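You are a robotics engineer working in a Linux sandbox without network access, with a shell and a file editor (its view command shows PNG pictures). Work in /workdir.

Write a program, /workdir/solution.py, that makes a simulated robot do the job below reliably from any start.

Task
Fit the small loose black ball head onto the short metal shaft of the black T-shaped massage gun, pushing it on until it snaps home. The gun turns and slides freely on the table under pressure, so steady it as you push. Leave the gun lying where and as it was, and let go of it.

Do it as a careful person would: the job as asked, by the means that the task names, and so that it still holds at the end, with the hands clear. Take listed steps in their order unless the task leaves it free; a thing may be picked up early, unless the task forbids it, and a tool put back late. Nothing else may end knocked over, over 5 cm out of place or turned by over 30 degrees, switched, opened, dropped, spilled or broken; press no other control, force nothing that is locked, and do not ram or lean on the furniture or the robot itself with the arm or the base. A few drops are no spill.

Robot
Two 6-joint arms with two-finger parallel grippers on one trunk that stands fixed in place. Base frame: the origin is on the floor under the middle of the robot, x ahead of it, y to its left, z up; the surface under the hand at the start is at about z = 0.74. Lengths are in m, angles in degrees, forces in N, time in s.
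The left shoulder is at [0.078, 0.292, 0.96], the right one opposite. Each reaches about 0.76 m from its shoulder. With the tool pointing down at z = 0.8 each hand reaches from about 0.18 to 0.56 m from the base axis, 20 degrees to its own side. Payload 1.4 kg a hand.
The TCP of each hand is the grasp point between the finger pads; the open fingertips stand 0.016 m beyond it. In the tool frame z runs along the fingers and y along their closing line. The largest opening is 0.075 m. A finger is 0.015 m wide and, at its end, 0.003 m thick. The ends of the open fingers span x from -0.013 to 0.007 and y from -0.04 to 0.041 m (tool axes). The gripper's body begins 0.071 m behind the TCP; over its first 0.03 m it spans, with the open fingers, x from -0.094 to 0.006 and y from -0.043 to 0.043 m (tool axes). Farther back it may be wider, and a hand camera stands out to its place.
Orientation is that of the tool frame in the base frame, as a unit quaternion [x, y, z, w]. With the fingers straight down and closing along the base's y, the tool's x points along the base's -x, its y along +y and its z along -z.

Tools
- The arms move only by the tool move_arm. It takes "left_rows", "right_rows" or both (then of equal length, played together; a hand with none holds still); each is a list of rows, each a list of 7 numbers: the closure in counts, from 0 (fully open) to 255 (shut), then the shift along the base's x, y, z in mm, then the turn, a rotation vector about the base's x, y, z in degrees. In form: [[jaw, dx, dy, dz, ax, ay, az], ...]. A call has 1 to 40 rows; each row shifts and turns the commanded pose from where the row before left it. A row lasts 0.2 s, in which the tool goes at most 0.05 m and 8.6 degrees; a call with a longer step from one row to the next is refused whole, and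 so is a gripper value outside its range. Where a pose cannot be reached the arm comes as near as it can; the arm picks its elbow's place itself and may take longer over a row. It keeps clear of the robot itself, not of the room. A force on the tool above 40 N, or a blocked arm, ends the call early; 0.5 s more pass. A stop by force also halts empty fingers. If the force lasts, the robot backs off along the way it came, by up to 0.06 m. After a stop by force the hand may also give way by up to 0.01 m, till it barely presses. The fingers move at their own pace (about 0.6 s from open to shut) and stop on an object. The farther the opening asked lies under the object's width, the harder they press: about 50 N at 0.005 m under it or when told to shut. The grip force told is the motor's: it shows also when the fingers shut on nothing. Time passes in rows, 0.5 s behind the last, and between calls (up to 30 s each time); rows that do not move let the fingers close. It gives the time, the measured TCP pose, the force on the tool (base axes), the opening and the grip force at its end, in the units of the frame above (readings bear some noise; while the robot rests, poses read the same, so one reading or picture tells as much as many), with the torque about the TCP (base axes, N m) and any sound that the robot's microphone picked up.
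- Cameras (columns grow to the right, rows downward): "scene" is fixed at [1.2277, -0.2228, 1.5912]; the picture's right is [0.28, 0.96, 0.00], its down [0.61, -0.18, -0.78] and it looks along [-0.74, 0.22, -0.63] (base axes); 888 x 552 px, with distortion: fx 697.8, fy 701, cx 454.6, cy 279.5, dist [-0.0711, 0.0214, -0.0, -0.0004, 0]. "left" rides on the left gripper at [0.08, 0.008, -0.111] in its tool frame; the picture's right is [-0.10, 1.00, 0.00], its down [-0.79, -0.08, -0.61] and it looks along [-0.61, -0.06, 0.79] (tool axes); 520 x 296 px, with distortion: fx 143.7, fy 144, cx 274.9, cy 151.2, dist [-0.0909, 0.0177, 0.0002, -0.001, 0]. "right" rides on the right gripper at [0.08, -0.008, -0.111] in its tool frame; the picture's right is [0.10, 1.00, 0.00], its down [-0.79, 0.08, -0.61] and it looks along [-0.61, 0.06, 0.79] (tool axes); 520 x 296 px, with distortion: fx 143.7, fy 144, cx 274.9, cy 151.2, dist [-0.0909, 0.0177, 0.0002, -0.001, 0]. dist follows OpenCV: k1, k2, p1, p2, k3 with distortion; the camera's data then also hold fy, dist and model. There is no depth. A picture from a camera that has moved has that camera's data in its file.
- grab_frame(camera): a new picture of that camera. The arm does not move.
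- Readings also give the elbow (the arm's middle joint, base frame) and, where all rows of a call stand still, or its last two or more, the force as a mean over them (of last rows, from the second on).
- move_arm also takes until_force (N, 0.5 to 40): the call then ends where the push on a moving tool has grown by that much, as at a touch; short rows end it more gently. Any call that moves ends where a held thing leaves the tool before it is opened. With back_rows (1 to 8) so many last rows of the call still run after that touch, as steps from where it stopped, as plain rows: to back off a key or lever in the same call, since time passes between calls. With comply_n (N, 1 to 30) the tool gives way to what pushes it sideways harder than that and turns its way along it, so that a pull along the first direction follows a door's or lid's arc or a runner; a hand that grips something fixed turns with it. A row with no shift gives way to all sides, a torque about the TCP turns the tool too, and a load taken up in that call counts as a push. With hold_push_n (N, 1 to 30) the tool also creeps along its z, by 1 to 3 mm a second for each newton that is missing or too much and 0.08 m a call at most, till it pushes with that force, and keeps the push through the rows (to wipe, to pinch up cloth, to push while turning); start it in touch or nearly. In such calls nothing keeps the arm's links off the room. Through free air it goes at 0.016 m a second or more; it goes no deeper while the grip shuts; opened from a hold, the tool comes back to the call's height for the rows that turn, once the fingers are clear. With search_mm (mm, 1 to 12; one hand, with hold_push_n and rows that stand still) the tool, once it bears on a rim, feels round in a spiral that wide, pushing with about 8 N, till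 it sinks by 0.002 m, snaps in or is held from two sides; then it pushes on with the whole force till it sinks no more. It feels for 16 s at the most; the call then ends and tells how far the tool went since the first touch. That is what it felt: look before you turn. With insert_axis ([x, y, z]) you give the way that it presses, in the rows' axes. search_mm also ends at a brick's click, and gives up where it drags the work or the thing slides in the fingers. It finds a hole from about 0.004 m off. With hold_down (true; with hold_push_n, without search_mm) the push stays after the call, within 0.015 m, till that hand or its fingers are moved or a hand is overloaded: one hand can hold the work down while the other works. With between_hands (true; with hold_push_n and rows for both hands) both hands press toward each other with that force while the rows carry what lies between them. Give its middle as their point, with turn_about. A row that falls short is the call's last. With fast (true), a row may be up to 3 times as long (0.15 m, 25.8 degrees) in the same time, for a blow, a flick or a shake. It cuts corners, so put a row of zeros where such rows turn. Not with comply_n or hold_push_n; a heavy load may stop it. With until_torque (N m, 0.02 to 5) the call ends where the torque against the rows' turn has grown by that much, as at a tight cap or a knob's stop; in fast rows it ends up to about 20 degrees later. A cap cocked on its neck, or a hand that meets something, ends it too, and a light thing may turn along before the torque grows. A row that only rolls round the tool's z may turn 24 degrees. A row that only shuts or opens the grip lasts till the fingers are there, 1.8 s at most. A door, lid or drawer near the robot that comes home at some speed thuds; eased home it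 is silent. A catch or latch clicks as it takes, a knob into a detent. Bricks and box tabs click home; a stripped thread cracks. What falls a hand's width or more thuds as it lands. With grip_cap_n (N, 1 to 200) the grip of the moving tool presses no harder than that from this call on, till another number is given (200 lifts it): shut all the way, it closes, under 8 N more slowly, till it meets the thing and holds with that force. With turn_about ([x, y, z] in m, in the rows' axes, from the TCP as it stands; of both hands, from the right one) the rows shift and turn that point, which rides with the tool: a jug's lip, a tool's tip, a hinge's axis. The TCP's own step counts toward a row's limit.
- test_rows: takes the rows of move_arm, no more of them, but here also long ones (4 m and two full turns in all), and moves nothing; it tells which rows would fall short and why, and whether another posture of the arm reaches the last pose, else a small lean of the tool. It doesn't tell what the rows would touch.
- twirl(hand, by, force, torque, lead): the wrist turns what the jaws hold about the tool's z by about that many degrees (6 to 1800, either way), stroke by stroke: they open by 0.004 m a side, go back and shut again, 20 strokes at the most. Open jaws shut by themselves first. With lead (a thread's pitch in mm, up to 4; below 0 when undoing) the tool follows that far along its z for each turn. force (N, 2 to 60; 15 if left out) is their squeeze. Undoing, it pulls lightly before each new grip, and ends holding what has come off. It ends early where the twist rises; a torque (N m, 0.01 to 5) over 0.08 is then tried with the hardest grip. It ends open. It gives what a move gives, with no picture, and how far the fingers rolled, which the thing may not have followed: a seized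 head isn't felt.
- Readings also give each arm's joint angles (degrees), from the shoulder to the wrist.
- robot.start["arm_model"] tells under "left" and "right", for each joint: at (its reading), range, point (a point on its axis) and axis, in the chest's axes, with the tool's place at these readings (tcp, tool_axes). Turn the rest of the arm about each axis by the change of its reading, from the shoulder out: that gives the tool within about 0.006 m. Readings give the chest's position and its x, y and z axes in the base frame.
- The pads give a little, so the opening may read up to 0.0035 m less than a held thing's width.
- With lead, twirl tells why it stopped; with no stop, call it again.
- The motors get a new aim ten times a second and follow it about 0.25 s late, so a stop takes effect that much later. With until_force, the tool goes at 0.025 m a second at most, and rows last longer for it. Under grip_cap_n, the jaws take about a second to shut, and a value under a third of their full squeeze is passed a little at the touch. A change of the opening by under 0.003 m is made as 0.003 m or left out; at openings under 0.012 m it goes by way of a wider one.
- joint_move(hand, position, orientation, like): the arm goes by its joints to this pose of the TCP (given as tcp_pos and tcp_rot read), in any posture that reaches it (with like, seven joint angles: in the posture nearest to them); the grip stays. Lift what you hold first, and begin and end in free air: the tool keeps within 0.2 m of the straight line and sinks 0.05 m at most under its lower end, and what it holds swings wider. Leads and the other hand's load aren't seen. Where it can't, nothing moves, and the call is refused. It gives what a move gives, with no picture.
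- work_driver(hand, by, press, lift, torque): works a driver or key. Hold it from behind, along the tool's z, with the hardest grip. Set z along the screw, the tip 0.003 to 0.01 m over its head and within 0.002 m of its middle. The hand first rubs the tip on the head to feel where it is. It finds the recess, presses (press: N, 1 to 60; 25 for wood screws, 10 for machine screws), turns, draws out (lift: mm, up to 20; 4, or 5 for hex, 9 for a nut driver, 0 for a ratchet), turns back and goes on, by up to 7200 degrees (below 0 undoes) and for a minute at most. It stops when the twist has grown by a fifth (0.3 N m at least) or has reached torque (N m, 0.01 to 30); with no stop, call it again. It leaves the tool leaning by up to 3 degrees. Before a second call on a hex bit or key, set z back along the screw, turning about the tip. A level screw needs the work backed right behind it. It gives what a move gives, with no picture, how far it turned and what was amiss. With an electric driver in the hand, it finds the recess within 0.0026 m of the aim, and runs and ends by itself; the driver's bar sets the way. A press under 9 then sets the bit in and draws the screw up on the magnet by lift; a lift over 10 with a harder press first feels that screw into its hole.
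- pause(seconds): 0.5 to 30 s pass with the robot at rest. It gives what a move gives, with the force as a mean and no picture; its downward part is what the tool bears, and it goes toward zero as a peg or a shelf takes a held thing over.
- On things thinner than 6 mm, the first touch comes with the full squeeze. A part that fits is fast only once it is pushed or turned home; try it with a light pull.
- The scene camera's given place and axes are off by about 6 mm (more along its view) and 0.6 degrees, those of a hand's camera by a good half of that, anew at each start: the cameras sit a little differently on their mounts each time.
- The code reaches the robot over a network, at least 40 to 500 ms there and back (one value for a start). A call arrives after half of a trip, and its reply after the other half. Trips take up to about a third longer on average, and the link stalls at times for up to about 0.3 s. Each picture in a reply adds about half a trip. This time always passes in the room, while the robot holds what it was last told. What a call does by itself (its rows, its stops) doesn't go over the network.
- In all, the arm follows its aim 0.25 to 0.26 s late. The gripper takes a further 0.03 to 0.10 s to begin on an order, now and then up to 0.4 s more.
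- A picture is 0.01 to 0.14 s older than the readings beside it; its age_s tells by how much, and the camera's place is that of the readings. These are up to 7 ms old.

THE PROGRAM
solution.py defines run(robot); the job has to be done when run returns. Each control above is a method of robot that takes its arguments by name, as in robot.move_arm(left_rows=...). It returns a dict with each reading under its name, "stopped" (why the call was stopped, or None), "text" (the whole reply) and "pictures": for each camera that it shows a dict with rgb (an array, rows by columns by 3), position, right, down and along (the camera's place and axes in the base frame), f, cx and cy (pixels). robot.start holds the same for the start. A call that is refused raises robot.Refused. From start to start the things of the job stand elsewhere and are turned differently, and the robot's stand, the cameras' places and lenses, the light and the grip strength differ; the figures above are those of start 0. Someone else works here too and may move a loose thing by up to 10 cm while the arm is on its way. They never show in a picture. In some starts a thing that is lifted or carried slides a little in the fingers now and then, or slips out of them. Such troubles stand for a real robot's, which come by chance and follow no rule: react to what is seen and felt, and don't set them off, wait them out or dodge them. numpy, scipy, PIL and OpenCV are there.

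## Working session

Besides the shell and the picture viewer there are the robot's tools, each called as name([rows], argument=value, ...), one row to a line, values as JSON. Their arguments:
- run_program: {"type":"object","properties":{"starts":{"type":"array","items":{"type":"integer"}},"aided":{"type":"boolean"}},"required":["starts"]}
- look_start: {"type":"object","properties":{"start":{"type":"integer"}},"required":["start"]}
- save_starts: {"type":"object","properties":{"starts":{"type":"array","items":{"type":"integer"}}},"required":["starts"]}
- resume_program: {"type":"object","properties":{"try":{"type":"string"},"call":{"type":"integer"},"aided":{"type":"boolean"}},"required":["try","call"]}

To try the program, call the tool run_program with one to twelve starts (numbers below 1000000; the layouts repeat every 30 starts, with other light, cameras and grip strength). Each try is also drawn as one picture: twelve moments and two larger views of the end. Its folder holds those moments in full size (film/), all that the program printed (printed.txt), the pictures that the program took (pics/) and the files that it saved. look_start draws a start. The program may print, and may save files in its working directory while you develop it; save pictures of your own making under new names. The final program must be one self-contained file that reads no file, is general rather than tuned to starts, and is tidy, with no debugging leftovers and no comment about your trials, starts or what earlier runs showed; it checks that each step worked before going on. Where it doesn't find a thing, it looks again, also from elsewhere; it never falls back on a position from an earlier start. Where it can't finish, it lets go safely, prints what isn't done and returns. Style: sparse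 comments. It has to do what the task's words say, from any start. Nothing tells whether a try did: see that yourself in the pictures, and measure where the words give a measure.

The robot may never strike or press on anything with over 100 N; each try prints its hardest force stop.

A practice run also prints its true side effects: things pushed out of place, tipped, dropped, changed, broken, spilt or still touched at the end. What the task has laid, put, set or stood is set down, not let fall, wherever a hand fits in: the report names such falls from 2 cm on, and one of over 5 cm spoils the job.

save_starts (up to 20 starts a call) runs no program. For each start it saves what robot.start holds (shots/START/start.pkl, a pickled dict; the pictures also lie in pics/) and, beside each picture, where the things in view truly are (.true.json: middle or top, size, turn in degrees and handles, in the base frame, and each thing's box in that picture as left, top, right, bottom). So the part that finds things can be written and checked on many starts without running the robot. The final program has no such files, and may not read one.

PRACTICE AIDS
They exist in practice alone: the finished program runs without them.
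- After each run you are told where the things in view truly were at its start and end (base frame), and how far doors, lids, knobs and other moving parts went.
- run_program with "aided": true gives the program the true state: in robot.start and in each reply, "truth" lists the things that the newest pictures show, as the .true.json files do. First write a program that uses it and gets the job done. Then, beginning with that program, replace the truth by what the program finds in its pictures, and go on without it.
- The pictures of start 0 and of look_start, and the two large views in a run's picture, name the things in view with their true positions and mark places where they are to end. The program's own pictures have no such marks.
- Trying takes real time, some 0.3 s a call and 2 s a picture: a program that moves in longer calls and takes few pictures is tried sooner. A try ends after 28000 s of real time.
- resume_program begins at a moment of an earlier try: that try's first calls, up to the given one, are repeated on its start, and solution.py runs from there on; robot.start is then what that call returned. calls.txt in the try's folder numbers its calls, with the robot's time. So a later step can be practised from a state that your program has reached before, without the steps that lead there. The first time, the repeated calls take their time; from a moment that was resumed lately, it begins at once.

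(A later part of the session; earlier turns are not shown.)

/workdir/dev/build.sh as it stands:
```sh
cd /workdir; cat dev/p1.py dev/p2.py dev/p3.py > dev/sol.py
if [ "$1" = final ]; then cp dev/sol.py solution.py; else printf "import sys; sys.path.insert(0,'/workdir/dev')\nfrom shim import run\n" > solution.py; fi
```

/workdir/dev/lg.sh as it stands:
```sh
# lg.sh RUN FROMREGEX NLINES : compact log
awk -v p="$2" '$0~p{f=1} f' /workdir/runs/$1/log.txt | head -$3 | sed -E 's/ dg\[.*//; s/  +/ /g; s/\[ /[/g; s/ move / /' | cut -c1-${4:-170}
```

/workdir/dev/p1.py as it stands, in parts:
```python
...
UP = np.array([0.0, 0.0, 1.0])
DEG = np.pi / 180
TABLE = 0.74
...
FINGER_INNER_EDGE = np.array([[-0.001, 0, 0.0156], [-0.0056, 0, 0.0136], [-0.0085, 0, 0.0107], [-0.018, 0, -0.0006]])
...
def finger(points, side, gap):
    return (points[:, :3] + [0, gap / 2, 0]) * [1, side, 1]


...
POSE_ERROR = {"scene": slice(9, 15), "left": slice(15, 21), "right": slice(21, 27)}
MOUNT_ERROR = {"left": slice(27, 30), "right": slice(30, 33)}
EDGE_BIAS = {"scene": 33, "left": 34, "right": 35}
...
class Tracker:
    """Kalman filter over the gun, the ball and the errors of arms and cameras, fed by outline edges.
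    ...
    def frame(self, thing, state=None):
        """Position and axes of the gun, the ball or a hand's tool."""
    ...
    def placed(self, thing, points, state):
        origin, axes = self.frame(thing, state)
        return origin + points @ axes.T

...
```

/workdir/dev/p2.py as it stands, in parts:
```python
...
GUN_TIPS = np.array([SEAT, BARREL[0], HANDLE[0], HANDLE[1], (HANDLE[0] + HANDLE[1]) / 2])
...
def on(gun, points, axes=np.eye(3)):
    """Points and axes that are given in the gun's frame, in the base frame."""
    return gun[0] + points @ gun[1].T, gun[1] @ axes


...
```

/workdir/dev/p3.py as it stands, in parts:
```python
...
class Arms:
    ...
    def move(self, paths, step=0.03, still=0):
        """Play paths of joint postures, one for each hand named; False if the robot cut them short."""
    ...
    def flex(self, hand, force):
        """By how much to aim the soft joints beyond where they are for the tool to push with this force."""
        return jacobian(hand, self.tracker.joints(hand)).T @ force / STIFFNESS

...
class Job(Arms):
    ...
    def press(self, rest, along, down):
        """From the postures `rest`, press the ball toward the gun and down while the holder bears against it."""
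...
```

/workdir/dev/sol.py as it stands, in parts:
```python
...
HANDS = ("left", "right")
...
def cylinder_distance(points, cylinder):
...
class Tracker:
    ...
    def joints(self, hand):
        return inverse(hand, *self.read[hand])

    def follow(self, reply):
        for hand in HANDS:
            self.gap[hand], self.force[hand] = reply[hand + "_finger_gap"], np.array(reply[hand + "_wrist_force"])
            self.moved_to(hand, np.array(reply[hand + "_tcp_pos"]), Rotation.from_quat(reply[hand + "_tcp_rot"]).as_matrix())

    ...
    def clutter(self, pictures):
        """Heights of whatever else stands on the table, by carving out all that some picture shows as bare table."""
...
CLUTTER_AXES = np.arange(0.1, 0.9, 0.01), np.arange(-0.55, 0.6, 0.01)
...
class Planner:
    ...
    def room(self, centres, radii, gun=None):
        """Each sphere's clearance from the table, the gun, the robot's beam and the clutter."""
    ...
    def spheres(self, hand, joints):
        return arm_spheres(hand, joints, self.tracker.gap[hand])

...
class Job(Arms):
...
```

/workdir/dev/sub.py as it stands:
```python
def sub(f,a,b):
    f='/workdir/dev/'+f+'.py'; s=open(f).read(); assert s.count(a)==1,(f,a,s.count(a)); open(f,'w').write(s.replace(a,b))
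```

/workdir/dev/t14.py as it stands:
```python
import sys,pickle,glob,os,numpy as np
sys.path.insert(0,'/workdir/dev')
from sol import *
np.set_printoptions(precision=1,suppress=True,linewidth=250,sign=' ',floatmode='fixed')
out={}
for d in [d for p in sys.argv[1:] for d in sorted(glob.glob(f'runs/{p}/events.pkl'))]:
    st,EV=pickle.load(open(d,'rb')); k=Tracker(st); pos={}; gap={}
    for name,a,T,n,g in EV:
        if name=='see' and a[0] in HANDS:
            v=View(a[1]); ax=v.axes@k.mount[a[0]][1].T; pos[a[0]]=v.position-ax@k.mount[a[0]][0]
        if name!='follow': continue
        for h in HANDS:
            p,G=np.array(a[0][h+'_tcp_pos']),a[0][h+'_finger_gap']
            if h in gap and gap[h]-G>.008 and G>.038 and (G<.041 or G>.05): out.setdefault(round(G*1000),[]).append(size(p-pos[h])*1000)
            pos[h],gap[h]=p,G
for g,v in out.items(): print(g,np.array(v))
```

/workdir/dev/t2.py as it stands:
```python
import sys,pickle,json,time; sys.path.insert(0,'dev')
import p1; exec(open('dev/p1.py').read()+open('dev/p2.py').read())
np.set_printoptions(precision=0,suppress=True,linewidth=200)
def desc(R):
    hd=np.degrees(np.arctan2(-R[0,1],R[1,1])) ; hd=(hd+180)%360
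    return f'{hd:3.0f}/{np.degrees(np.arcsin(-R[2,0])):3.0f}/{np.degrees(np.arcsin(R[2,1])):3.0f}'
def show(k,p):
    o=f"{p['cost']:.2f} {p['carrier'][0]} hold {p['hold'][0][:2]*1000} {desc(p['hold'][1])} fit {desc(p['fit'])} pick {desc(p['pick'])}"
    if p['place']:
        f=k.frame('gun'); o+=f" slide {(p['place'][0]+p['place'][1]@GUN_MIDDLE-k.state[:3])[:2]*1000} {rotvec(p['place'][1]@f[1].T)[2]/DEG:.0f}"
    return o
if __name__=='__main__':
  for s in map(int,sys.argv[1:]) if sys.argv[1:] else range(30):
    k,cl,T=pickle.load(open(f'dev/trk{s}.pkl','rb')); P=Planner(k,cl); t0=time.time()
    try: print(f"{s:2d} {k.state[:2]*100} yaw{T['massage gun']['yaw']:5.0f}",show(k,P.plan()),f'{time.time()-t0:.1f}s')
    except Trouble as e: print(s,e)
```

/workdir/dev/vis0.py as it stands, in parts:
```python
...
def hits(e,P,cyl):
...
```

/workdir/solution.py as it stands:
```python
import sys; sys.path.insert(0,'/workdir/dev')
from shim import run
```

```bash
cd /workdir; bash dev/lg.sh 043_start51 '^# press 3 0' 40 150 | grep -v 'L.*left'| sed 's/ r[0-9]* p\[[^]]*\] F\[[^]]*\] g4[01][.0-9]*//; s/l[0-9]* p\[[^]]*\] F\[[^]]*\] g4[01][.0-9]*//'
```

```text
# press 3 0
 68 66.1  r5 p[476.1 102.2 776.9] F[-4.4 -7.1 6.2] g28.0 true[27.4 1.4 1. ] t5 
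L 70 right ss c5 g43/64 b42/42 est[28. 0.5 2.1] true[27.4 1.4 1. ] tilt5/1
# press 3 6
 71 69.2  r8 p[475.9 102.2 773.9] F[5.8 -1.5 11.9] g28.0 true[27.3 0.4 1. ] t5 
L 73 right ss c5 g42/64 b42/42 est[28. 0.3 1.4] true[27.3 0.4 1. ] tilt5/1
# press -6 0
 74 72.2  r7 p[480.1 96.3 775.1] F[1.2 3.8 6.9] g28.0 true[28.3 0.3 1. ] t4 
L 76 right ss c42 g41/63 b44/44 est[29.4 0.2 2.3] true[28.3 0.3 1. ] tilt4/1
# press 0 2
 77 75.1  r6 p[476.8 101. 775.1] F[2. -0.5 8.4] g28.0 true[28.3 0.3 1. ] t4 
# regrip_ball
 78 76.2 r1 p[476.5 98.3 766.2] F[-0.9 -2.3 7.7] g45.2 true[29.2 -0.8 1. ] t1 
L 80 right hs c20 b79/79 est[28. -0.5 2.5] true[29.2 -0.8 1. ] tilt1/1
 !! touch right
 81 78.6 r4 p[481.3 104.3 774.1] F[-10.3 -6.5 1.8] g45.2 true[29.2 -0.8 1. ] t1 
 82 79.5 r1 p[477. 104.1 781. ] F[-8.9 -4.6 0.3] g45.2 true[29.2 -0.8 1. ] t1 
 83 80.4 r1 p[477.2 103.5 781.9] F[1.2 0.5 -0.4] g45.2 true[29.2 -0.8 1. ] t1 
 84 81.3 r1 p[476.3 101.2 781.4] F[3.6 2.2 -2.1] g45.2 true[29.2 -0.8 1. ] t1 
L 85 right ss c4 g54/74 b92/92 est[28.7 -0.5 1.7] true[29.2 -0.8 1. ] tilt1/1
 86 82.6 r1 p[478.3 98. 781. ] F[-3.9 -2.2 1.6] g45.2 true[29.2 -0.8 1. ] t1 
L 87 right ss c1 g50/70 b92/92 est[28.8 -0.5 1.8] true[29.2 -0.8 1. ] tilt1/1
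L 89 right ss c0 g50/70 b92/92 est[28.8 -0.5 1.6] true[29.2 -0.8 1. ] tilt1/1
 90 85.0 r1 p[478.6 98.3 781.4] F[0.2 0.5 0.5] g28.0 true[29.2 -0.8 2. ] t2 
# press 4 6
 91 87.1  r7 p[475.5 101.6 778.9] F[5.9 0.6 5.2] g28.0 true[28.2 -0.7 1. ] t2 
L 93 right ss c12 g50/71 b44/44 est[28.1 -0.3 0.8] true[28.2 -0.7 1. ] tilt2/1
# press 7 12
 94 90.2  r7 p[474.2 102. 776.4] F[2.1 -4. 9.9] g28.0 true[28.2 -0.7 1. ] t2 
L 96 right ss c5 g51/72 b44/44 est[27.9 -0.2 0.7] true[28.2 -0.7 1. ] tilt2/1
# press 7 18
 97 93.3  r8 p[473.3 100.8 773. ] F[4.3 -2.5 15.8] g28.0 true[29.2 -0.8 0. ] t2 ('!!', {'heard': 'snap'})
# press 0 0
```

```bash
cd /workdir; cat > dev/t15.py <<'E'
import sys,pickle,os,numpy as np
sys.path.insert(0,'/workdir/dev')
from sol import *
np.set_printoptions(precision=0,suppress=True,linewidth=250)
class R: pass
st,EV=pickle.load(open(f'runs/{sys.argv[1]}/events.pkl','rb')); r=R(); r.start=st; J=Job(r); cl=J.tracker.clutter(st['pictures'])
for i in range(36,62,2): print(f'{CLUTTER_AXES[0][i]:.2f}',''.join(' .123456789abcdefghijk'[int(round(v/.015))] for v in cl[i,15:90]))
for name,a,T,n,g in EV:
    if name=='follow' and n in map(int,sys.argv[2:]):
        J.tracker.follow(a[0])
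        for h in HANDS:
            c,rad=J.planner.spheres(h,J.tracker.joints(h)); v=J.planner.room(c,rad)[3]; cup=np.array(T['mate cup']['centre'])
            d=cylinder_distance(c,(cup-[0,0,.048],cup+[0,0,.048],.044))-rad
            print(n,h,round(v.min()*1000),v.argmin(),'cup',round(d.min()*1000),d.argmin(),c[d.argmin()]*1000)
E
python3 dev/t15.py 043_start57 85 88 90 91 92 93 94 95 96 97 | grep -v left; bash dev/lg.sh 043_start57 '^# release_ball' 9 120
```

```text
0.46                                                                            
0.48                                                                            
0.50                                                                            
0.52                                                                            
0.54                                                                            
0.56                                                                            
0.58              ..11244556664                                             1222
0.60               .144556677888                                             466
0.62                .15888888999                                         .  5666
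0.64             .11...  346abbbb          .122                         .2457766
0.66           ..11233      ..288a4   .11223344421                       2467766
0.68         ..112234455       11346bbd8444556661                         26666 
0.70       ..1122334455676    .112345678abccc87                           1677  
90 right 1000 0 cup 24 18 [544. -98. 813.]
91 right 86 28 cup 20 18 [ 548. -100.  818.]
92 right 86 28 cup 21 18 [ 546. -101.  818.]
93 right -63 7 cup 4 7 [ 564. -117.  830.]
96 right 176 26 cup 69 7 [ 495. -230.  865.]
97 right 176 26 cup 69 7 [ 495. -230.  866.]
# release_ball
 92 110.7 r1 p[495.5 -12.3 772.6] F[-1.4 -0.7 0. ] g44.9 true[28.5 -0.2 0. ] t1 
 93 112.3 r4 p[497.7 -36.7 808.1] F[9.3 3.1 -2.2] g44.9 true[28.5 -0.2 0. ] t1 
L 94 left ss c1 g50/59 b48/65 est[28.4 -0.1 0.2] true[28.5 -0.2 0. ] tilt1/1
L 95 right ss c11 g44/53 b90/90 est[28.6 0.2 0.1] true[28.5 -0.2 0. ] tilt1/1
# leave_gun
# slide_gun 0.005
# step_aside right
 96 115.4 r5 p[440.5 -140.6 844.2] F[5.3 -0.4 -0.5] g44.9 true[28.5 -0.2 0. ] t1 
```

```bash
cd /workdir/dev; python3 t2.py > /dev/null 2>&1; cd ..; python3 dev/t2.py > /tmp/before & cd dev; sleep 3; python3 - <<'E'
from sub import sub
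sub('p2','''        cost += np.clip(0.5 - clutter[:, 2:].min(1) / 0.02, 0, 1.5)
''','''        cost += crowding(clutter)
''')
sub('p2','''def separation(a, b):''','''def crowding(clearances):
    """The cost of being near other things; it stays finite, as their extent is only roughly known."""
    return np.clip(0.5 - clearances[:, 2:].min(1) / 0.02, 0, 2.5)


def separation(a, b):''')
sub('p2','''        crowding = np.array([(self.room(on(gun, GUN_TIPS)[0], 0.02)[3] < 0).sum() for gun in poses])''','''        hits = np.array([(self.room(on(gun, GUN_TIPS)[0], 0.02)[3] < 0).sum() for gun in poses])''')
sub('p2',"1.5 * (crowding.max() - crowding[0])","1.5 * (hits.max() - hits[0])")
sub('p2','''        spheres = centres.reshape(len(joints), -1, 3), np.r_[radii, radii]
''','''        cost += self.care * crowding(self.room(centres[:, 1], radii, gun)[3])
        spheres = centres.reshape(len(joints), -1, 3), np.r_[radii, radii]
''')
sub('p3','''                self.move({hand: self.aim[hand] + self.flex(hand, self.tracker.force[hand] * UP)}, 0.012)
''','''                self.move({hand: self.eased(hand, 0)}, 0.012)
''')
sub('p3','''    def miss(self''','''    def eased(self, hand, down):
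        """The aim at which a hand presses down with just this force."""
        return self.aim[hand] + self.flex(hand, (self.tracker.force[hand][2] - down) * UP)

    def miss(self''')
sub('p3',"if not self.move({hand: self.aim[hand] + step}, 0.012):","if not self.move({hand: self.aim[hand] + step}, 0.012, 3):")
sub('p3','''        rest, stayed = dict(self.aim), True
''','''        rest, stayed = {**self.aim, self.tracker.carrier: self.eased(self.tracker.carrier, 1.5)}, True
''')
sub('p3',"self.press(rest, 0, 0 if self.snapped else 2)","self.press(rest, 0, 0)")
sub('p3',"FEELS = ((3, 0), (3, 6), (-6, 0))","FEELS = ((3, 0), (3, 5), (-6, 0))")
sub('p3',"PUSHES = ((4, 6), (7, 12), (7, 18), (7, 24), (6, 29), (5, 34))","PUSHES = ((4, 5), (7, 11), (7, 17), (7, 22), (6, 27), (5, 32))")
E
cd ..; wait; python3 dev/t2.py > /tmp/after; diff <(sed 's/ [0-9.]*s$//' /tmp/before) <(sed 's/ [0-9.]*s$//' /tmp/after) | grep '^[<>]' | sed 's/  */ /g'; awk '{print $NF}' /tmp/after | sort -n | tail -1
```

```text
Traceback (most recent call last):
  File "/workdir/dev/t2.py", line 15, in <module>
    try: print(f"{s:2d} {k.state[:2]*100} yaw{T['massage gun']['yaw']:5.0f}",show(k,P.plan()),f'{time.time()-t0:.1f}s')
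                                                                                    ~~~~~~^^
  File "<string>", line 741, in plan
  File "<string>", line 724, in picks
  File "/workdir/dev/p1.py", line 325, in frame
    position, axes = self.frame(self.bearer, state) if self.bearer else (np.zeros(3), np.eye(3))
                                                       ^^^^^^^^^^^
AttributeError: 'Tracker' object has no attribute 'bearer'
Traceback (most recent call last):
  File "/workdir/dev/t2.py", line 15, in <module>
    try: print(f"{s:2d} {k.state[:2]*100} yaw{T['massage gun']['yaw']:5.0f}",show(k,P.plan()),f'{time.time()-t0:.1f}s')
                                                                                    ~~~~~~^^
  File "<string>", line 747, in plan
  File "<string>", line 730, in picks
  File "/workdir/dev/p1.py", line 325, in frame
    position, axes = self.frame(self.bearer, state) if self.bearer else (np.zeros(3), np.eye(3))
                                                       ^^^^^^^^^^^
AttributeError: 'Tracker' object has no attribute 'bearer'
```

```bash
cd /workdir; sed -i "s/P=Planner(k,cl); t0/k.bearer=None; P=Planner(k,cl); t0/; s#open('dev/p2.py')#open(__import__('os').environ.get('P2','dev/p2.py'))#" dev/t2.py; export OMP_NUM_THREADS=1; P2=dev/old_p2.py python3 dev/t2.py > /tmp/before & python3 dev/t2.py > /tmp/after; wait; diff <(sed 's/ [0-9.]*s$//; s/ pick [0-9/ -]*//' /tmp/before) <(sed 's/ [0-9.]*s$//; s/ pick [0-9/ -]*//' /tmp/after) | grep '^[<>]' | sed 's/  */ /g' | sort -k2,2n -s | head -24; awk '{print $NF}' /tmp/after | sort -n | tail -1; bash dev/build.sh
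```

```text
< 0 [50. 17.] yaw 27 2.06 r hold [-60. -42.] 90/ -0/ 0 fit 180/-30/ 0slide [-36. -59.] 140
> 0 [50. 17.] yaw 27 2.08 r hold [-60. -42.] 90/ -0/ 0 fit 180/-30/ 0slide [-36. -59.] 140
< 1 [37. 2.] yaw -71 0.65 r hold [-96. 1.] 176/ 30/ -7 fit 180/-30/ 0
> 1 [37. 2.] yaw -71 0.62 r hold [-96. 1.] 177/ 25/ -7 fit 180/-30/ 0
< 2 [33. 23.] yaw 11 2.03 l hold [-61. -74.] 264/ 45/ -6 fit 174/ 5/ 0
> 2 [33. 23.] yaw 11 2.06 l hold [-61. -74.] 264/ 45/ -6 fit 174/ 5/ 0
< 3 [50. 3.] yaw -95 0.86 r hold [-96. -0.] 180/ 30/ 0 fit 192/-30/ 0
> 3 [50. 3.] yaw -95 0.85 r hold [-96. -0.] 180/ 30/ 0 fit 192/-30/ 0
< 4 [41. 16.] yaw -149 2.88 r hold [-61. -74.] 265/ 40/ -6 fit 156/-20/ 0slide [0. 0.] -20
> 4 [41. 16.] yaw -149 2.86 r hold [-61. -74.] 265/ 40/ -6 fit 156/-20/ 0slide [0. 0.] -20
< 5 [39. 12.] yaw 59 0.24 l hold [-61. -43.] 89/ -5/ 8 fit 180/-30/ 0
> 5 [39. 12.] yaw 59 0.23 l hold [-61. -43.] 89/ -5/ 8 fit 186/-30/ 0
< 6 [42. 13.] yaw -107 1.28 r hold [-96. 0.] 0/-30/ 0 fit 216/-30/ 0
> 6 [42. 13.] yaw -107 1.27 r hold [-96. 0.] 0/-30/ 0 fit 216/-30/ 0
< 7 [36. 13.] yaw 167 1.29 r hold [-61. -45.] 86/-30/ 7 fit 156/ 15/ 0
> 7 [36. 13.] yaw 167 1.27 r hold [-61. -45.] 86/-30/ 7 fit 156/ 15/ 0
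< 8 [59. 11.] yaw -109 3.02 r hold [-61. -74.] 265/ 40/ -6 fit 180/-30/ 0slide [-157. -57.] 40
> 8 [59. 11.] yaw -109 2.98 r hold [-61. -74.] 265/ 40/ -6 fit 192/-30/ 0slide [-157. -57.] 20
< 9 [49. 13.] yaw -110 1.52 r hold [-96. -0.] 180/ 25/ 0 fit 216/-30/ 0
> 9 [49. 13.] yaw -110 1.49 r hold [-96. -0.] 180/ 25/ 0 fit 216/-30/ 0
< 10 [40. 20.] yaw 13 2.39 r hold [-96. 1.] 177/ 25/ -7 fit 192/-30/ 0slide [ 31. -146.] -100
> 10 [40. 20.] yaw 13 2.34 r hold [-96. 1.] 177/ 25/ -7 fit 182/-30/ 7slide [0. 0.] -80
< 11 [45. 18.] yaw 66 0.76 l hold [-96. 1.] 176/ 30/ -7 fit 192/-30/ 0
> 11 [45. 18.] yaw 66 0.75 l hold [-96. 1.] 176/ 30/ -7 fit 192/-30/ 0
4.3s
```

run_program(starts=[58,59,87,48,52,56], aided=true)

```text
start 58: the program ran to its end; ended at 113 s after 106 calls; force stops 0; side effects: none; picture: runs/044_start58/film.png
truly, at the start (base frame, m): massage gun middle [0.49, 0.068, 0.76], turned -77.0 degrees; ball head middle [0.42, -0.11, 0.755], turned -90.0 degrees; flat side panel middle [0.665, 0.219, 0.74], its own corners [[0.559, 0.277, 0.74], [0.557, 0.165, 0.74], [0.772, 0.161, 0.74], [0.774, 0.273, 0.74]], 100% lying open; flask cup middle [0.608, -0.365, 0.972], turned -70.0 degrees; mate cup middle [0.608, -0.267, 0.788], turned -90.0 degrees; vacuum flask middle [0.608, -0.365, 0.857], turned -70.0 degrees; flat side panel middle [0.726, 0.211, 0.741], its own corners [[0.622, 0.273, 0.741], [0.615, 0.162, 0.741], [0.83, 0.148, 0.74], [0.837, 0.26, 0.74]], 100% lying open; inner tier steel tube middle [0.617, 0.502, 0.951], turned -164.0 degrees; panel sleeve middle [0.616, 0.506, 0.951], turned -164.0 degrees; inner tier side panel middle [0.616, 0.506, 0.85], its own corners [[0.6, 0.56, 0.758], [0.632, 0.452,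 0.758], [0.632, 0.452, 0.942], [0.6, 0.56, 0.942]], 5% lying open
truly, at the end (base frame, m): massage gun middle [0.489, 0.065, 0.76], turned -79.0 degrees; ball head middle [0.549, 0.001, 0.761], turned -90.0 degrees; mate cup middle [0.608, -0.267, 0.788], turned -90.0 degrees; phone middle [0.697, -0.12, 0.79], turned -130.0 degrees; vacuum flask middle [0.608, -0.365, 0.857], turned -70.0 degrees; flat side panel middle [0.665, 0.219, 0.74], its own corners [[0.559, 0.277, 0.74], [0.557, 0.165, 0.74], [0.772, 0.161, 0.74], [0.774, 0.273, 0.74]], 100% lying open; carton lid middle [0.783, -0.188, 0.795], turned to -0.0 degrees (shut 0.0, open 170.0); green carton middle [0.783, -0.188, 0.767], turned -130.0 degrees; loose steel tube middle [0.779, 0.003, 0.745], turned -90.0 degrees; loose steel tube middle [0.791, -0.022, 0.745], turned -92.0 degrees; flat side panel middle [0.726, 0.211, 0.741], its own corners [[0.622, 0.273, 0.741], [0.615, 0.162, 0.741], [0.83, 0.148, 0.74], [0.837, 0.26, 0.74]], 100% lying open; flask cup middle [0.608, -0.365, 0.972], turned -70.0 degrees; loose steel tube middle [0.825, -0.042, 0.745], turned -92.0 degrees; loose steel tube middle [0.82, -0.01, 0.745], turned -92.0 degrees; black case middle [0.745, -0.366, 0.767], turned -130.0 degrees; pen middle [0.6, -0.46, 0.745], turned -30.0 degrees
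truly, parts that move: carton lid turns from 0 (shut) to 170 (open) degrees: -0 at the start, -0 to -0 on the way, -0 at the end

start 59: the program ran to its end; ended at 362 s after 342 calls; force stops 0; side effects: flask tipped; flask was pushed out of place; black case was pushed out of place; picture: runs/044_start59/film.png
truly, at the start (base frame, m): massage gun middle [0.508, 0.127, 0.76], turned -18.0 degrees; ball head middle [0.42, -0.06, 0.755], turned -90.0 degrees; mate cup middle [0.608, -0.217, 0.788], turned -90.0 degrees; flask cup middle [0.608, -0.315, 0.972], turned -70.0 degrees; vacuum flask middle [0.608, -0.315, 0.857], turned -70.0 degrees; phone middle [0.697, -0.07, 0.79], turned -130.0 degrees
truly, at the end (base frame, m): massage gun middle [0.513, 0.126, 0.76], turned -18.0 degrees; mate cup middle [0.632, -0.21, 0.788], turned -90.0 degrees; phone middle [0.697, -0.068, 0.79], turned -128.0 degrees; ball head middle [0.598, 0.148, 0.761], turned -39.0 degrees; vacuum flask middle [0.727, -0.283, 0.814], turned -54.0 degrees; carton lid middle [0.785, -0.134, 0.795], turned to -0.0 degrees (shut 0.0, open 170.0); flat side panel middle [0.665, 0.269, 0.74], its own corners [[0.559, 0.327, 0.74], [0.557, 0.215, 0.74], [0.772, 0.211, 0.74], [0.774, 0.323, 0.74]], 100% lying open; green carton middle [0.785, -0.134, 0.767], turned -129.0 degrees; loose steel tube middle [0.791, 0.028, 0.745], turned -92.0 degrees; loose steel tube middle [0.779, 0.053, 0.745], turned -90.0 degrees; pen middle [0.6, -0.41, 0.745], turned -30.0 degrees; flat side panel middle [0.726, 0.261, 0.741], its own corners [[0.622, 0.323, 0.741], [0.615, 0.212, 0.741], [0.83, 0.198, 0.74], [0.837, 0.31, 0.74]], 100% lying open; flask cup middle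 [0.824, -0.237, 0.853], turned -54.0 degrees; loose steel tube middle [0.825, 0.008, 0.745], turned -92.0 degrees; loose steel tube middle [0.82, 0.04, 0.745], turned -92.0 degrees; instruction leaflet middle [0.853, -0.247, 0.796], its own corners [[0.876, -0.118, 0.8], [0.742, -0.315, 0.794], [0.829, -0.377, 0.8], [0.964, -0.18, 0.779]], 100% lying open
truly, parts that move: carton lid turns from 0 (shut) to 170 (open) degrees: -0 at the start, -0 to -0 on the way, -0 at the end

start 87: the program ran to its end; ended at 105 s after 76 calls; force stops 0; side effects: none; picture: runs/044_start87/film.png
truly, at the start (base frame, m): massage gun middle [0.591, 0.172, 0.76], turned -85.0 degrees; ball head middle [0.42, -0.01, 0.755], turned -90.0 degrees; mate cup middle [0.608, -0.167, 0.788], turned -90.0 degrees; flask cup middle [0.608, -0.265, 0.972], turned -70.0 degrees; vacuum flask middle [0.608, -0.265, 0.857], turned -70.0 degrees
truly, at the end (base frame, m): massage gun middle [0.591, 0.17, 0.76], turned -86.0 degrees; mate cup middle [0.608, -0.167, 0.788], turned -90.0 degrees; ball head middle [0.643, 0.1, 0.761], turned -103.0 degrees; vacuum flask middle [0.608, -0.265, 0.857], turned -70.0 degrees; flat side panel middle [0.665, 0.319, 0.74], its own corners [[0.559, 0.377, 0.74], [0.557, 0.265, 0.74], [0.772, 0.261, 0.74], [0.774, 0.373, 0.74]], 100% lying open; pen middle [0.6, -0.36, 0.745], turned -30.0 degrees; flat side panel middle [0.726, 0.311, 0.741], its own corners [[0.622, 0.373, 0.741], [0.615, 0.262, 0.741], [0.83, 0.248, 0.74], [0.837, 0.36, 0.74]], 100% lying open; flask cup middle [0.608, -0.265, 0.972], turned -70.0 degrees; phone middle [0.697, -0.02, 0.79], turned -130.0 degrees; loose steel tube middle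 [0.779, 0.103, 0.745], turned -90.0 degrees; loose steel tube middle [0.791, 0.078, 0.745], turned -92.0 degrees; black case middle [0.745, -0.266, 0.767], turned -130.0 degrees; loose steel tube middle [0.82, 0.09, 0.745], turned -92.0 degrees; carton lid middle [0.783, -0.088, 0.795], turned to -0.0 degrees (shut 0.0, open 170.0); loose steel tube middle [0.825, 0.058, 0.745], turned -92.0 degrees; green carton middle [0.783, -0.088, 0.767], turned -130.0 degrees
truly, parts that move: carton lid turns from 0 (shut) to 170 (open) degrees: -0 at the start, -0 to -0 on the way, -0 at the end

start 48: the program ran to its end; ended at 122 s after 82 calls; force stops 0; side effects: none; picture: runs/044_start48/film.png
truly, at the start (base frame, m): massage gun middle [0.547, 0.091, 0.76], turned 128.0 degrees; ball head middle [0.47, -0.06, 0.755], turned -90.0 degrees; flat side panel middle [0.715, 0.269, 0.74], its own corners [[0.609, 0.327, 0.74], [0.607, 0.215, 0.74], [0.822, 0.211, 0.74], [0.824, 0.323, 0.74]], 100% lying open
truly, at the end (base frame, m): massage gun middle [0.55, 0.084, 0.76], turned 124.0 degrees; ball head middle [0.47, 0.12, 0.761], turned 147.0 degrees; phone middle [0.747, -0.07, 0.79], turned -130.0 degrees; flat side panel middle [0.715, 0.269, 0.74], its own corners [[0.609, 0.327, 0.74], [0.607, 0.215, 0.74], [0.822, 0.211, 0.74], [0.824, 0.323, 0.74]], 100% lying open; loose steel tube middle [0.829, 0.053, 0.745], turned -90.0 degrees; loose steel tube middle [0.841, 0.028, 0.745], turned -92.0 degrees; flat side panel middle [0.776, 0.261, 0.741], its own corners [[0.672, 0.323, 0.741], [0.665, 0.212, 0.741], [0.88, 0.198, 0.74], [0.887, 0.31, 0.74]], 100% lying open; loose steel tube middle [0.87, 0.04, 0.745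], turned -92.0 degrees; loose steel tube middle [0.875, 0.008, 0.745], turned -92.0 degrees; carton lid middle [0.833, -0.138, 0.795], turned to -0.0 degrees (shut 0.0, open 170.0); green carton middle [0.833, -0.138, 0.767], turned -130.0 degrees; inner tier side panel middle [0.666, 0.556, 0.85], its own corners [[0.65, 0.61, 0.758], [0.682, 0.502, 0.758], [0.682, 0.502, 0.942], [0.65, 0.61, 0.942]], 5% lying open; inner tier steel tube middle [0.667, 0.552, 0.748], turned -164.0 degrees; panel sleeve middle [0.666, 0.556, 0.748], turned -164.0 degrees
truly, parts that move: carton lid turns from 0 (shut) to 170 (open) degrees: -0 at the start, -0 to -0 on the way, -0 at the end

start 52: the program ran to its end; ended at 720 s after 715 calls; force stops 0; side effects: none; picture: runs/044_start52/film.png
truly, at the start (base frame, m): massage gun middle [0.448, 0.161, 0.76], turned -89.0 degrees; ball head middle [0.42, -0.06, 0.755], turned -90.0 degrees; mate cup middle [0.608, -0.217, 0.788], turned -90.0 degrees; flask cup middle [0.608, -0.315, 0.972], turned -70.0 degrees; vacuum flask middle [0.608, -0.315, 0.857], turned -70.0 degrees; phone middle [0.697, -0.07, 0.79], turned -130.0 degrees; panel sleeve middle [0.616, 0.556, 0.951], turned -164.0 degrees
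truly, at the end (base frame, m): massage gun middle [0.442, 0.206, 0.76], turned -64.0 degrees; ball head middle [0.442, -0.037, 0.754], turned -28.0 degrees; mate cup middle [0.608, -0.217, 0.788], turned -90.0 degrees; phone middle [0.697, -0.07, 0.79], turned -130.0 degrees; flat side panel middle [0.665, 0.269, 0.74], its own corners [[0.558, 0.327, 0.74], [0.557, 0.215, 0.74], [0.771, 0.211, 0.74], [0.773, 0.323, 0.74]], 100% lying open; vacuum flask middle [0.608, -0.315, 0.857], turned -70.0 degrees; inner tier side panel middle [0.616, 0.556, 0.85], its own corners [[0.6, 0.61, 0.758], [0.632, 0.502, 0.758], [0.632, 0.502, 0.942], [0.6, 0.61, 0.942]], 5% lying open; inner tier steel tube middle [0.617, 0.552, 0.748], turned -164.0 degrees; panel sleeve middle [0.616, 0.556, 0.748], turned -164.0 degrees; flat side panel middle [0.726, 0.261, 0.741], its own corners [[0.622, 0.323, 0.741], [0.615, 0.212, 0.741], [0.83, 0.199, 0.74], [0.837, 0.31, 0.74]], 100% lying open; flask cup middle [0.608, -0.315, 0.972], turned -70.0 degrees; carton lid middle [0.783, -0.138, 0.795], turned to -0.0 degrees (shut 0.0, open 170.0); green carton middle [0.783, -0.138, 0.767], turned -129.0 degrees; loose steel tube middle [0.779, 0.054, 0.745], turned -90.0 degrees; loose steel tube middle [0.791, 0.028, 0.745], turned -92.0 degrees; loose steel tube middle [0.825, 0.008, 0.745], turned -92.0 degrees
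truly, parts that move: carton lid turns from 0 (shut) to 170 (open) degrees: -0 at the start, -0 to -0 on the way, -0 at the end
Not done: the ball head is not fitted (the ball does not go onto the shaft).

start 56: the program ran to its end; ended at 98 s after 66 calls; force stops 0; side effects: none; picture: runs/044_start56/film.png
truly, at the start (base frame, m): massage gun middle [0.496, 0.076, 0.76], turned 10.0 degrees; ball head middle [0.42, -0.11, 0.755], turned -90.0 degrees; mate cup middle [0.608, -0.267, 0.788], turned -90.0 degrees; flask cup middle [0.608, -0.365, 0.972], turned -70.0 degrees; vacuum flask middle [0.608, -0.365, 0.857], turned -70.0 degrees; phone middle [0.697, -0.12, 0.79], turned -130.0 degrees; pen middle [0.6, -0.46, 0.745], turned -30.0 degrees; flat side panel middle [0.665, 0.219, 0.74], its own corners [[0.559, 0.277, 0.74], [0.557, 0.165, 0.74], [0.772, 0.161, 0.74], [0.774, 0.273, 0.74]], 100% lying open
truly, at the end (base frame, m): massage gun middle [0.496, 0.077, 0.76], turned 10.0 degrees; ball head middle [0.561, 0.136, 0.761], turned -63.0 degrees; flat side panel middle [0.665, 0.219, 0.74], its own corners [[0.559, 0.277, 0.74], [0.557, 0.165, 0.74], [0.772, 0.161, 0.74], [0.774, 0.273, 0.74]], 100% lying open; flat side panel middle [0.726, 0.211, 0.741], its own corners [[0.622, 0.273, 0.741], [0.615, 0.162, 0.741], [0.83, 0.148, 0.74], [0.837, 0.26, 0.74]], 100% lying open; inner tier side panel middle [0.616, 0.506, 0.85], its own corners [[0.6, 0.56, 0.758], [0.632, 0.452, 0.758], [0.632, 0.452, 0.942], [0.6, 0.56, 0.942]], 5% lying open; inner tier steel tube middle [0.617, 0.502, 0.748], turned -164.0 degrees; phone middle [0.697, -0.12, 0.79], turned -130.0 degrees; loose steel tube middle [0.779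, 0.003, 0.745], turned -90.0 degrees; panel sleeve middle [0.616, 0.506, 0.748], turned -164.0 degrees; loose steel tube middle [0.791, -0.022, 0.745], turned -92.0 degrees; loose steel tube middle [0.82, -0.01, 0.745], turned -92.0 degrees; rack shelf middle [0.836, 0.476, 0.85], turned -164.0 degrees; loose steel tube middle [0.825, -0.042, 0.745], turned -92.0 degrees; mate cup middle [0.608, -0.267, 0.788], turned -90.0 degrees; carton lid middle [0.783, -0.188, 0.795], turned to -0.0 degrees (shut 0.0, open 170.0); green carton middle [0.783, -0.188, 0.767], turned -130.0 degrees
truly, parts that move: carton lid turns from 0 (shut) to 170 (open) degrees: -0 at the start, -0 to -0 on the way, -0 at the end
```

```bash
cd /workdir; python3 dev/sum.py 044; python3 dev/t14.py '044*'
```

```text
48 1.63 left [-61.7 -38.3] 100/40/12 fit 144/-29/0 np2 err[0.8 -0.8 1.8] tilt2/0 tries1 SNAP@b [0.7 0. regrips0 dist 0mm/0 gun 8mm/-4 top2 82 119.5 (([28.6, -0.8, 0. ]), 1) HOME
         !! touch le !! touch left
52 2.95 right [-96. 0.8] 176/30/-7 fit 184/-28/9 slide[-18 -172 0] np8 err[0.5 -1.2 -1.8] tilt134/1 tries15 NOSNAP regrips0 dist 46mm/27 gun 1mm/-2 top3 715 719.5 (([172.4, -153.5, -7. ]), 132)
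         !! touch ri !! touch right
         !! touch ri !! touch right
         !! touch ri !! touch right
         !! touch ri !! touch right
      ## trouble in  fit_ball the ball does not go onto the shaft
      ## trouble in  fit_ball the ball does not go onto the shaft
      ## trouble in  fit_ball the ball does not go onto the shaft
      ## trouble in  fit_ball the ball does not go onto the shaft
      ## trouble in  fit_ball the ball does not go onto the shaft
56 1.60 left [-60. -61.] 90/-30/0 fit 165/21/-8 np2 err[1.2 -0.1 0.1] tilt1/1 tries1 SNAP@b [0.7 0. regrips0 dist 0mm/0 gun 1mm/0 top1 66 95.2 (([28.3, -0.2, 0. ]), 1) HOME
58 2.58 right [-60.8 -73.8] 265/40/-6 fit 178/-28/-0 slide[-35 -16 0] np2 err[2.1 1.8 -9.2] tilt5/1 tries2 SNAP@b [0.7 2. regrips0 dist 0mm/0 gun 3mm/-2 top1 106 111.4 (([28.3, -0.3, 0. ]), 1) HOME
59 2.16 right [-96. 0.8] 176/30/-7 fit 183/-28/-1 slide[-77 -91 -60] np4 err[-0.3 1. -0.4] tilt14/1 tries3 SNAP@press 7 22 regrips1 dist 0mm/0 gun 5mm/0 top3 342 361.2 (([28. , 0.2, 0. ]), 1) HOME
         !! touch ri !! touch right
         !! touch ri !! touch right
         !! touch ri !! touch right
         !! touch ri !! touch right
         !! touch ri !! touch right
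         !! touch ri !! touch right
         !! touch ri !! touch right
         !! touch ri !! touch right
         !! touch ri !! touch right
         !! touch ri !! touch right
         !! touch ri !! touch right
         !! touch ri !! touch right
         !! touch ri !! touch right
         !! touch ri !! touch right
         !! touch ri !! touch right
         !! touch ri !! touch right
         !! touch ri !! touch right
         !! touch ri !! touch right
         !! touch ri !! touch right
         !! touch ri !! touch right
         !! touch ri !! touch right
      ## trouble in  fit_ball the right hand could not get where it had to be
      ## trouble in  fit_ball the right hand could not get where it had to be
87 3.12 right [-60.8 -73.8] 265/40/-6 fit 183/-29/1 slide[-169 -137 0] np2 err[0.1 0. 0.4] tilt1/1 tries1 SNAP@b [0.7 0. regrips0 dist 0mm/0 gun 2mm/-1 top1 76 102.5 (([27.5, -0. , 0. ]), 1) HOME
53 [ 5.1  1.2  0.7  1.2  0.4  5.4  0.2]
40 [ 4.3  2.4  1.3  0.6  2.3  1.0]
```

```bash
cd /workdir; bash dev/lg.sh 044_start52 '^# fetch' 75 110 | grep -v '^L' | sed -E 's/ true\[/ [/'
```

```text
# fetch_ball
# plan 1.99 carrier right hold [-60.8 -70. ] 270/-0/-8 fit 200/-30/7 pick 106/-30/7 0.6s
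# close_in right ball [-1. 0. 8.5] [2. 0.7 1.6]
 1 8.7 r13 p[423.2 -62.4 827.4] F[3.1 -0.2 0.6] g75.1 [174.5 -78.9 -6. ] t0 
 3 10.8 r5 p[403.2 -58.8 818.4] F[4.1 0.1 -2. ] g75.1 [174.5 -78.9 -6. ] t0 
 5 13.0 r6 p[408.8 -56.1 803.7] F[0.6 -1. 1.9] g75.1 [174.5 -78.9 -6. ] t0 
 6 14.4 r4 p[406.5 -56.8 795.3] F[-0.8 -1.2 1.4] g75.1 [174.5 -78.9 -6. ] t0 
 8 16.4 r5 p[404.8 -57.1 771.9] F[-3.8 -0.4 2. ] g75.1 [174.5 -78.9 -6. ] t0 
 9 17.9 r4 p[411.3 -57.6 774. ] F[-1.6 -0.2 1.3] g75.1 [174.5 -78.9 -6. ] t0 
 11 19.7 r4 p[415.5 -60.2 774.9] F[-1.8 -0.2 1.2] g75.1 [174.5 -78.9 -6. ] t0 
 13 21.1 r1 p[415.7 -60.6 775.1] F[-2.7 0.1 1.3] g53.0 [174.5 -78.9 -6. ] t0 
 14 22.6 r4 p[419.3 -62.6 770.8] F[0.7 -0.6 0.9] g53.0 [174.5 -78.9 -6. ] t0 
 15 24.0 r4 p[418.3 -61.6 768.8] F[-2. -2.1 4.7] g53.0 [174.5 -78.9 -6. ] t0 
 16 25.4 r4 p[418.2 -61.3 768.7] F[2.1 -3.3 5.5] g53.0 [174.5 -78.9 -6. ] t0 
 !! touch right
 17 26.6 r3 p[423.1 -49.2 778.6] F[-1.7 -1.8 -0.1] g53.0 [167.7 -68.7 -6. ] t46 
 18 28.2 r5 p[416.3 -55.8 775.4] F[-1.7 0.4 -0.1] g53.0 [161.7 -65.6 -7. ] t69 
 19 29.6 r4 p[418.1 -60.3 774.7] F[0.9 0.6 -0.2] g53.0 [161.7 -65.6 -7. ] t69 
 20 31.1 r4 p[417.5 -60.8 773.6] F[1.6 0.4 -0.4] g53.0 [162.7 -65.6 -7. ] t69 
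 21 32.5 r4 p[417.5 -60.5 773.1] F[2.1 0.3 0.5] g53.0 [161.7 -65.6 -7. ] t69 
 22 33.9 r4 p[417.5 -61. 773.1] F[-0.2 0.1 0.5] g53.0 [162.7 -65.6 -7. ] t69 
 24 36.1 r5 p[426.5 -53.7 767.8] F[-3.5 -1.9 2. ] g53.0 [162.7 -65.6 -7. ] t69 
 25 37.5 r4 p[426.3 -50.8 767.5] F[0.8 -3.1 2.2] g53.0 [162.7 -65.6 -7. ] t69 
 26 38.9 r4 p[426.4 -50.4 767.5] F[-1.5 -4.1 3.7] g53.0 [162.7 -65.6 -7. ] t69 
 27 40.4 r4 p[426.9 -49.3 767.5] F[-0.5 -4.2 3.9] g53.0 [162.7 -65.6 -7. ] t69 
 28 41.8 r4 p[427.6 -48.2 767.5] F[0.5 -4.5 4.1] g53.0 [162.7 -65.6 -7. ] t69 
 30 43.6 r4 p[428.1 -47.4 767.6] F[-1. -4.9 5.4] g53.0 [162.7 -65.6 -7. ] t69 
 !! touch right
 31 44.8 r3 p[440.7 -31. 779.1] F[-1.7 -2.1 -0.7] g53.0 [154.8 -57.5 -7. ] t109 
 32 46.5 r5 p[433.5 -41.2 780.9] F[-3.4 -0.2 0.9] g53.0 [154.8 -57.5 -7. ] t109 
 33 47.9 r4 p[429. -45.2 773.7] F[-4.5 -0.5 2.4] g53.0 [154.8 -57.5 -7. ] t109 
 34 49.3 r4 p[429.3 -46. 772.6] F[-1.7 -0.3 1.5] g53.0 [154.8 -57.5 -7. ] t109 
 36 50.7 r1 p[430.5 -45.6 772.3] F[0.3 0.3 1. ] g75.1 [154.8 -57.5 -7. ] t109 
 37 52.3 r5 p[425.2 -47. 821.3] F[4.9 0.4 -4.6] g75.1 [154.8 -57.5 -7. ] t109 
# locate ball
# plan 2.01 carrier right hold [-60.8 -70. ] 270/-0/-8 fit 200/-30/7 pick 106/-30/7 0.2s
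# close_in right ball [-1. 0. 8.5] [2. 0.7 1.6]
 39 54.1 r3 p[441.3 -40.6 825.1] F[-8.1 -1.3 1. ] g75.1 [154.8 -57.5 -7. ] t109 
 41 56.4 r5 p[430.8 -38.9 821.4] F[5. 0.6 -1.8] g75.1 [154.8 -57.5 -7. ] t109 
 43 58.5 r6 p[433.4 -37.2 807.4] F[0. -0.7 2.2] g75.1 [154.8 -57.5 -7. ] t109 
 44 60.0 r4 p[429. -36.7 796.4] F[0.2 -0.7 2.1] g75.1 [154.8 -57.5 -7. ] t109 
 46 61.9 r5 p[428. -38.7 773.5] F[-4. -1.4 1.8] g75.1 [154.8 -57.5 -7. ] t109 
 47 63.3 r4 p[433.5 -36.8 776.7] F[-3.8 -0.7 1.6] g75.1 [154.8 -57.5 -7. ] t109 
 49 64.7 r1 p[433.7 -36.9 776.7] F[-2. -0.3 1. ] g53.0 [154.8 -57.5 -7. ] t109 
 50 66.1 r4 p[435.3 -40.9 767.7] F[-4.4 -0.6 2.2] g53.0 [154.8 -57.5 -7. ] t109 
 51 67.5 r4 p[435.3 -40.8 767.6] F[-3.2 -1.2 2.4] g53.0 [154.8 -57.5 -7. ] t109 
 52 69.0 r4 p[435.8 -40.5 767.9] F[-4.6 -1.2 2.7] g53.0 [154.8 -57.5 -7. ] t109 
 54 70.7 r4 p[436. -40.4 767.7] F[-1.5 -0.6 2.5] g53.0 [154.8 -57.5 -7. ] t109 
 55 72.2 r4 p[436.2 -40.7 767.6] F[-3.8 -1.2 2.4] g53.0 [154.8 -57.5 -7. ] t109 
 56 73.6 r4 p[436.4 -41.3 767.4] F[-3.1 -0.8 3.6] g53.0 [154.8 -57.5 -7. ] t109 
 57 75.0 r4 p[436.5 -41.1 767.2] F[-2.3 -1.5 4.1] g53.0 [154.8 -57.5 -7. ] t109 
 58 76.4 r4 p[436.3 -40.9 767.1] F[-1.1 -1.2 4.4] g53.0 [154.8 -57.5 -7. ] t109 
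 59 77.9 r4 p[436.8 -41.6 767. ] F[-3.2 -1.2 4.3] g53.0 [154.8 -57.5 -7. ] t109 
 61 79.7 r4 p[436.9 -41.8 766.9] F[-2.5 -0.5 5.1] g53.0 [154.8 -57.5 -7. ] t109 
 62 81.1 r4 p[437.2 -41.7 766.9] F[-3.2 -0.6 4.2] g53.0 [154.8 -57.5 -7. ] t109 
 63 82.5 r4 p[437.2 -41.7 766.9] F[-3.1 -1. 5.4] g53.0 [154.8 -57.5 -7. ] t109 
 64 84.0 r4 p[437.2 -41.6 766.8] F[-3.7 -1.4 5.8] g53.0 [154.8 -57.5 -7. ] t109 
 65 85.4 r4 p[437.3 -41.7 766.9] F[0.7 -0.4 5.5] g53.0 [154.8 -57.5 -7. ] t109 
 66 86.8 r4 p[437.3 -41.6 766.8] F[-2.3 -1.6 6. ] g53.0 [154.8 -57.5 -7. ] t109 
 !! touch right
```

```bash
cd /workdir; cat dev/t7.py | head -30; grep '^L' runs/044_start52/log.txt | head -12 | sed -E 's/est.*tilt/tilt/; s/  +/ /g'; cat > dev/t16.py <<'E'
import sys,pickle,glob,os,numpy as np
os.environ['OMP_NUM_THREADS']='1'
exec(open(os.environ.get('P1','/workdir/dev/p1.py')).read())
np.set_printoptions(precision=1,suppress=True,linewidth=250,sign=' ',floatmode='fixed')
st,EV=pickle.load(open(f'runs/{sys.argv[1]}/events.pkl','rb')); k=Tracker(st); h=sys.argv[2]; lo,hi=map(int,sys.argv[3:5])
for name,a,T,n,g in EV:
    if name=='follow' and n==0: continue
    if n>hi: break
    if name in('see','follow'): k.gripped=set(g)
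    getattr(k,name)(*a)
    if n>=lo and (name in('touch_table','calibrate') and a[0]==h or name=='see' and a[0]==h):
        p,A=k.frame(h); e=k.state[POSE_ERROR[h]]; tips=np.vstack([finger(FINGER_INNER_EDGE,s,k.gap[h]) for s in (1,-1)])
        print(n,name[:3],'err',e[:3]*1000,e[3:]/DEG,'mount',k.state[MOUNT_ERROR[h]]*1000,f'bias{k.state[EDGE_BIAS[h]]:.2f}','ball',(k.frame('ball')[0]-p)@A*1000,f'tip{(k.placed(h,tips,k.state)[:,2].min()-TABLE)*1000:.1f}')
E
python3 dev/t16.py 044_start52 right 0 35
```

```text
import sys,pickle,numpy as np
exec(open('/workdir/dev/p1.py').read())
np.set_printoptions(precision=1,suppress=True,linewidth=250,sign=' ')
st,EV=pickle.load(open(f'runs/{sys.argv[1]}/events.pkl','rb')); k=Tracker(st); h=sys.argv[2]; show=list(map(int,sys.argv[4:])); ims=[]
for name,a,T,n,g in EV:
    if n>int(sys.argv[3]): break
    if name=='follow' and n==0: continue
    if name in('see','follow'): k.gripped=set(g)
    getattr(k,name)(*a)
    if name=='see' and (a[0]==h or k.carrier==h):
        p,R=k.frame(h); e=k.state[POSE_ERROR[h]]; sd=np.sqrt(np.diag(k.cov))
        print(n,a[0][0],'err',e[:3]*1000,e[3:]/DEG,'sd',sd[POSE_ERROR[h]][:3]*1000,'mount',k.state[MOUNT_ERROR[h]]*1000,'bias %.2f'%k.state[EDGE_BIAS[h]],'ball',(k.frame('ball')[0]-p)@R*1000,'gun rp',k.state[3:5]/DEG, 'db',(k.frame('ball')[0]-T['ball head']['centre'])*1000 if T else '')
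        if n in show and a[0]==h:
            v=View(a[1]); eye=k.eye(h,v,k.state); Z=4; im=cv2.resize((255*(v.rgb/255)**.6).astype(np.uint8),None,fx=Z,fy=Z,interpolation=cv2.INTER_CUBIC)
            for t in('gun','ball',h):
                for u in v.project(k.placed(t,k.outline(t,eye[0],k.state)[0],k.state),*eye): cv2.circle(im,tuple(np.rint((u+.5)*Z-.5).astype(int).tolist()),1,(255,0,0),-1)
            ims.append(im[:1000,300:1900])
if ims: cv2.imwrite('dev/v.png',np.vstack(ims)[...,::-1])
L 0 scene ss c2 g84/100 b100/100 tilt0/1 dg[13.4 -1. 0. ]-0.2 db[12.8 -2. -0. ]
L 0 left ss c7 g76/82 b100/100 l84/88 tilt0/1 dg[ 6.9 -0.3 -0.2]-0.2 db[ 8.2 0.1 0. ]
L 0 right ss c3 g80/81 b100/100 r95/95 tilt0/1 dg[ 1.7 0.4 -0.1]-0.5 db[ 1.4 0.8 0. ]
L 2 right ss c28 g33/50 b100/100 r100/100 tilt0/1 dg[-3.1 1.5 -0.2]-0.7 db[-3.8 2.3 0. ]
L 4 right ss c3 g28/43 b100/100 r100/100 tilt0/1 dg[-2.9 1.7 -0.3]-0.8 db[-3.5 2.7 0.1]
L 7 right ss c13 g20/29 b100/100 r100/100 tilt0/1 dg[-1.8 1.4 -0.2]-0.8 db[-2.3 2.5 0.1]
L 10 right ss c31 g17/28 b100/100 r100/100 tilt0/1 dg[-0.3 0.7 -0.2]-0.8 db[-0.8 1.8 0.1]
L 12 right ss c1 g18/26 b100/100 r100/100 tilt0/1 dg[-0.3 0.7 -0.2]-0.8 db[-0.8 1.7 0.1]
L 23 right ss c11 g17/24 b85/85 tilt69/1 dg[-0.3 0.7 -0.2]-0.8 db[-0.5 2.4 0.9]
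L 29 right ss c6 g16/22 b100/100 tilt69/1 dg[-0.4 1.1 -0.2]-0.7 db[ 0.3 2.9 0.9]
L 35 right ss c20 g15/28 b88/88 tilt109/1 dg[ 0.3 1.4 -0.2]-0.7 db[-6.5 -4. 0.8]
L 38 scene ss c0 g85/100 b100/100 tilt109/1 dg[ 0.3 1.4 -0.3]-0.7 db[ 1. 2.9 1. ]
0 cal err [ 0.0  0.0  0.0] [ 0.0  0.0  0.0] mount [ 2.4 -2.8  5.1] bias-0.02 ball [-108.6  135.5  940.5] tip182.9
0 see err [ 4.2 -1.5 -1.9] [-0.8  0.9  0.6] mount [ 2.4 -2.8  4.3] bias-0.18 ball [-100.8   36.8  180.4] tip181.2
2 see err [11.7 -3.5 -3.0] [  2.9  12.0   0.8] mount [ 2.4 -2.8  4.3] bias-0.16 ball [-30.7 -11.4  64.4] tip68.2
4 see err [10.4 -4.7 -1.9] [  2.7  11.9   0.4] mount [ 2.4 -2.8  4.3] bias-0.16 ball [-27.4  -1.8  55.4] tip58.3
7 see err [ 7.4 -3.6 -2.1] [  2.7  11.6   0.4] mount [ 2.4 -2.8  4.2] bias-0.16 ball [-16.7  -1.2  34.6] tip33.0
10 see err [ 3.3 -1.0 -2.2] [  2.7  11.0   0.6] mount [ 2.4 -2.8  4.2] bias-0.14 ball [-9.6  2.3 14.2] tip12.4
12 see err [ 3.4 -1.1 -2.8] [  2.6  10.8   0.6] mount [ 2.4 -2.8  4.2] bias-0.14 ball [-6.4 -0.8 15.8] tip12.3
16 tou err [ 3.5 -0.8 -9.9] [ 2.9  9.9  0.7] mount [ 2.4 -2.8  4.0] bias-0.17 ball [ 2.2 -1.8  5.4] tip0.3
23 see err [ 4.1 -0.9 -4.6] [ 2.0  8.2  0.6] mount [ 2.5 -2.8  3.8] bias-0.21 ball [  3.0  13.0  19.3] tip9.6
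29 see err [ 4.2 -2.7 -3.9] [ 1.2  8.1  0.5] mount [ 2.5 -2.8  3.7] bias-0.21 ball [-0.2  2.0  9.8] tip5.6
30 tou err [ 4.3 -2.4 -9.0] [ 1.4  7.1  0.5] mount [ 2.5 -2.8  3.6] bias-0.23 ball [ 2.1  1.8  5.6] tip0.3
35 see err [-3.0 -5.9 -4.7] [ 2.8  6.0  0.4] mount [ 2.5 -2.8  3.5] bias-0.25 ball [-3.1  8.7 14.4] tip9.3
```

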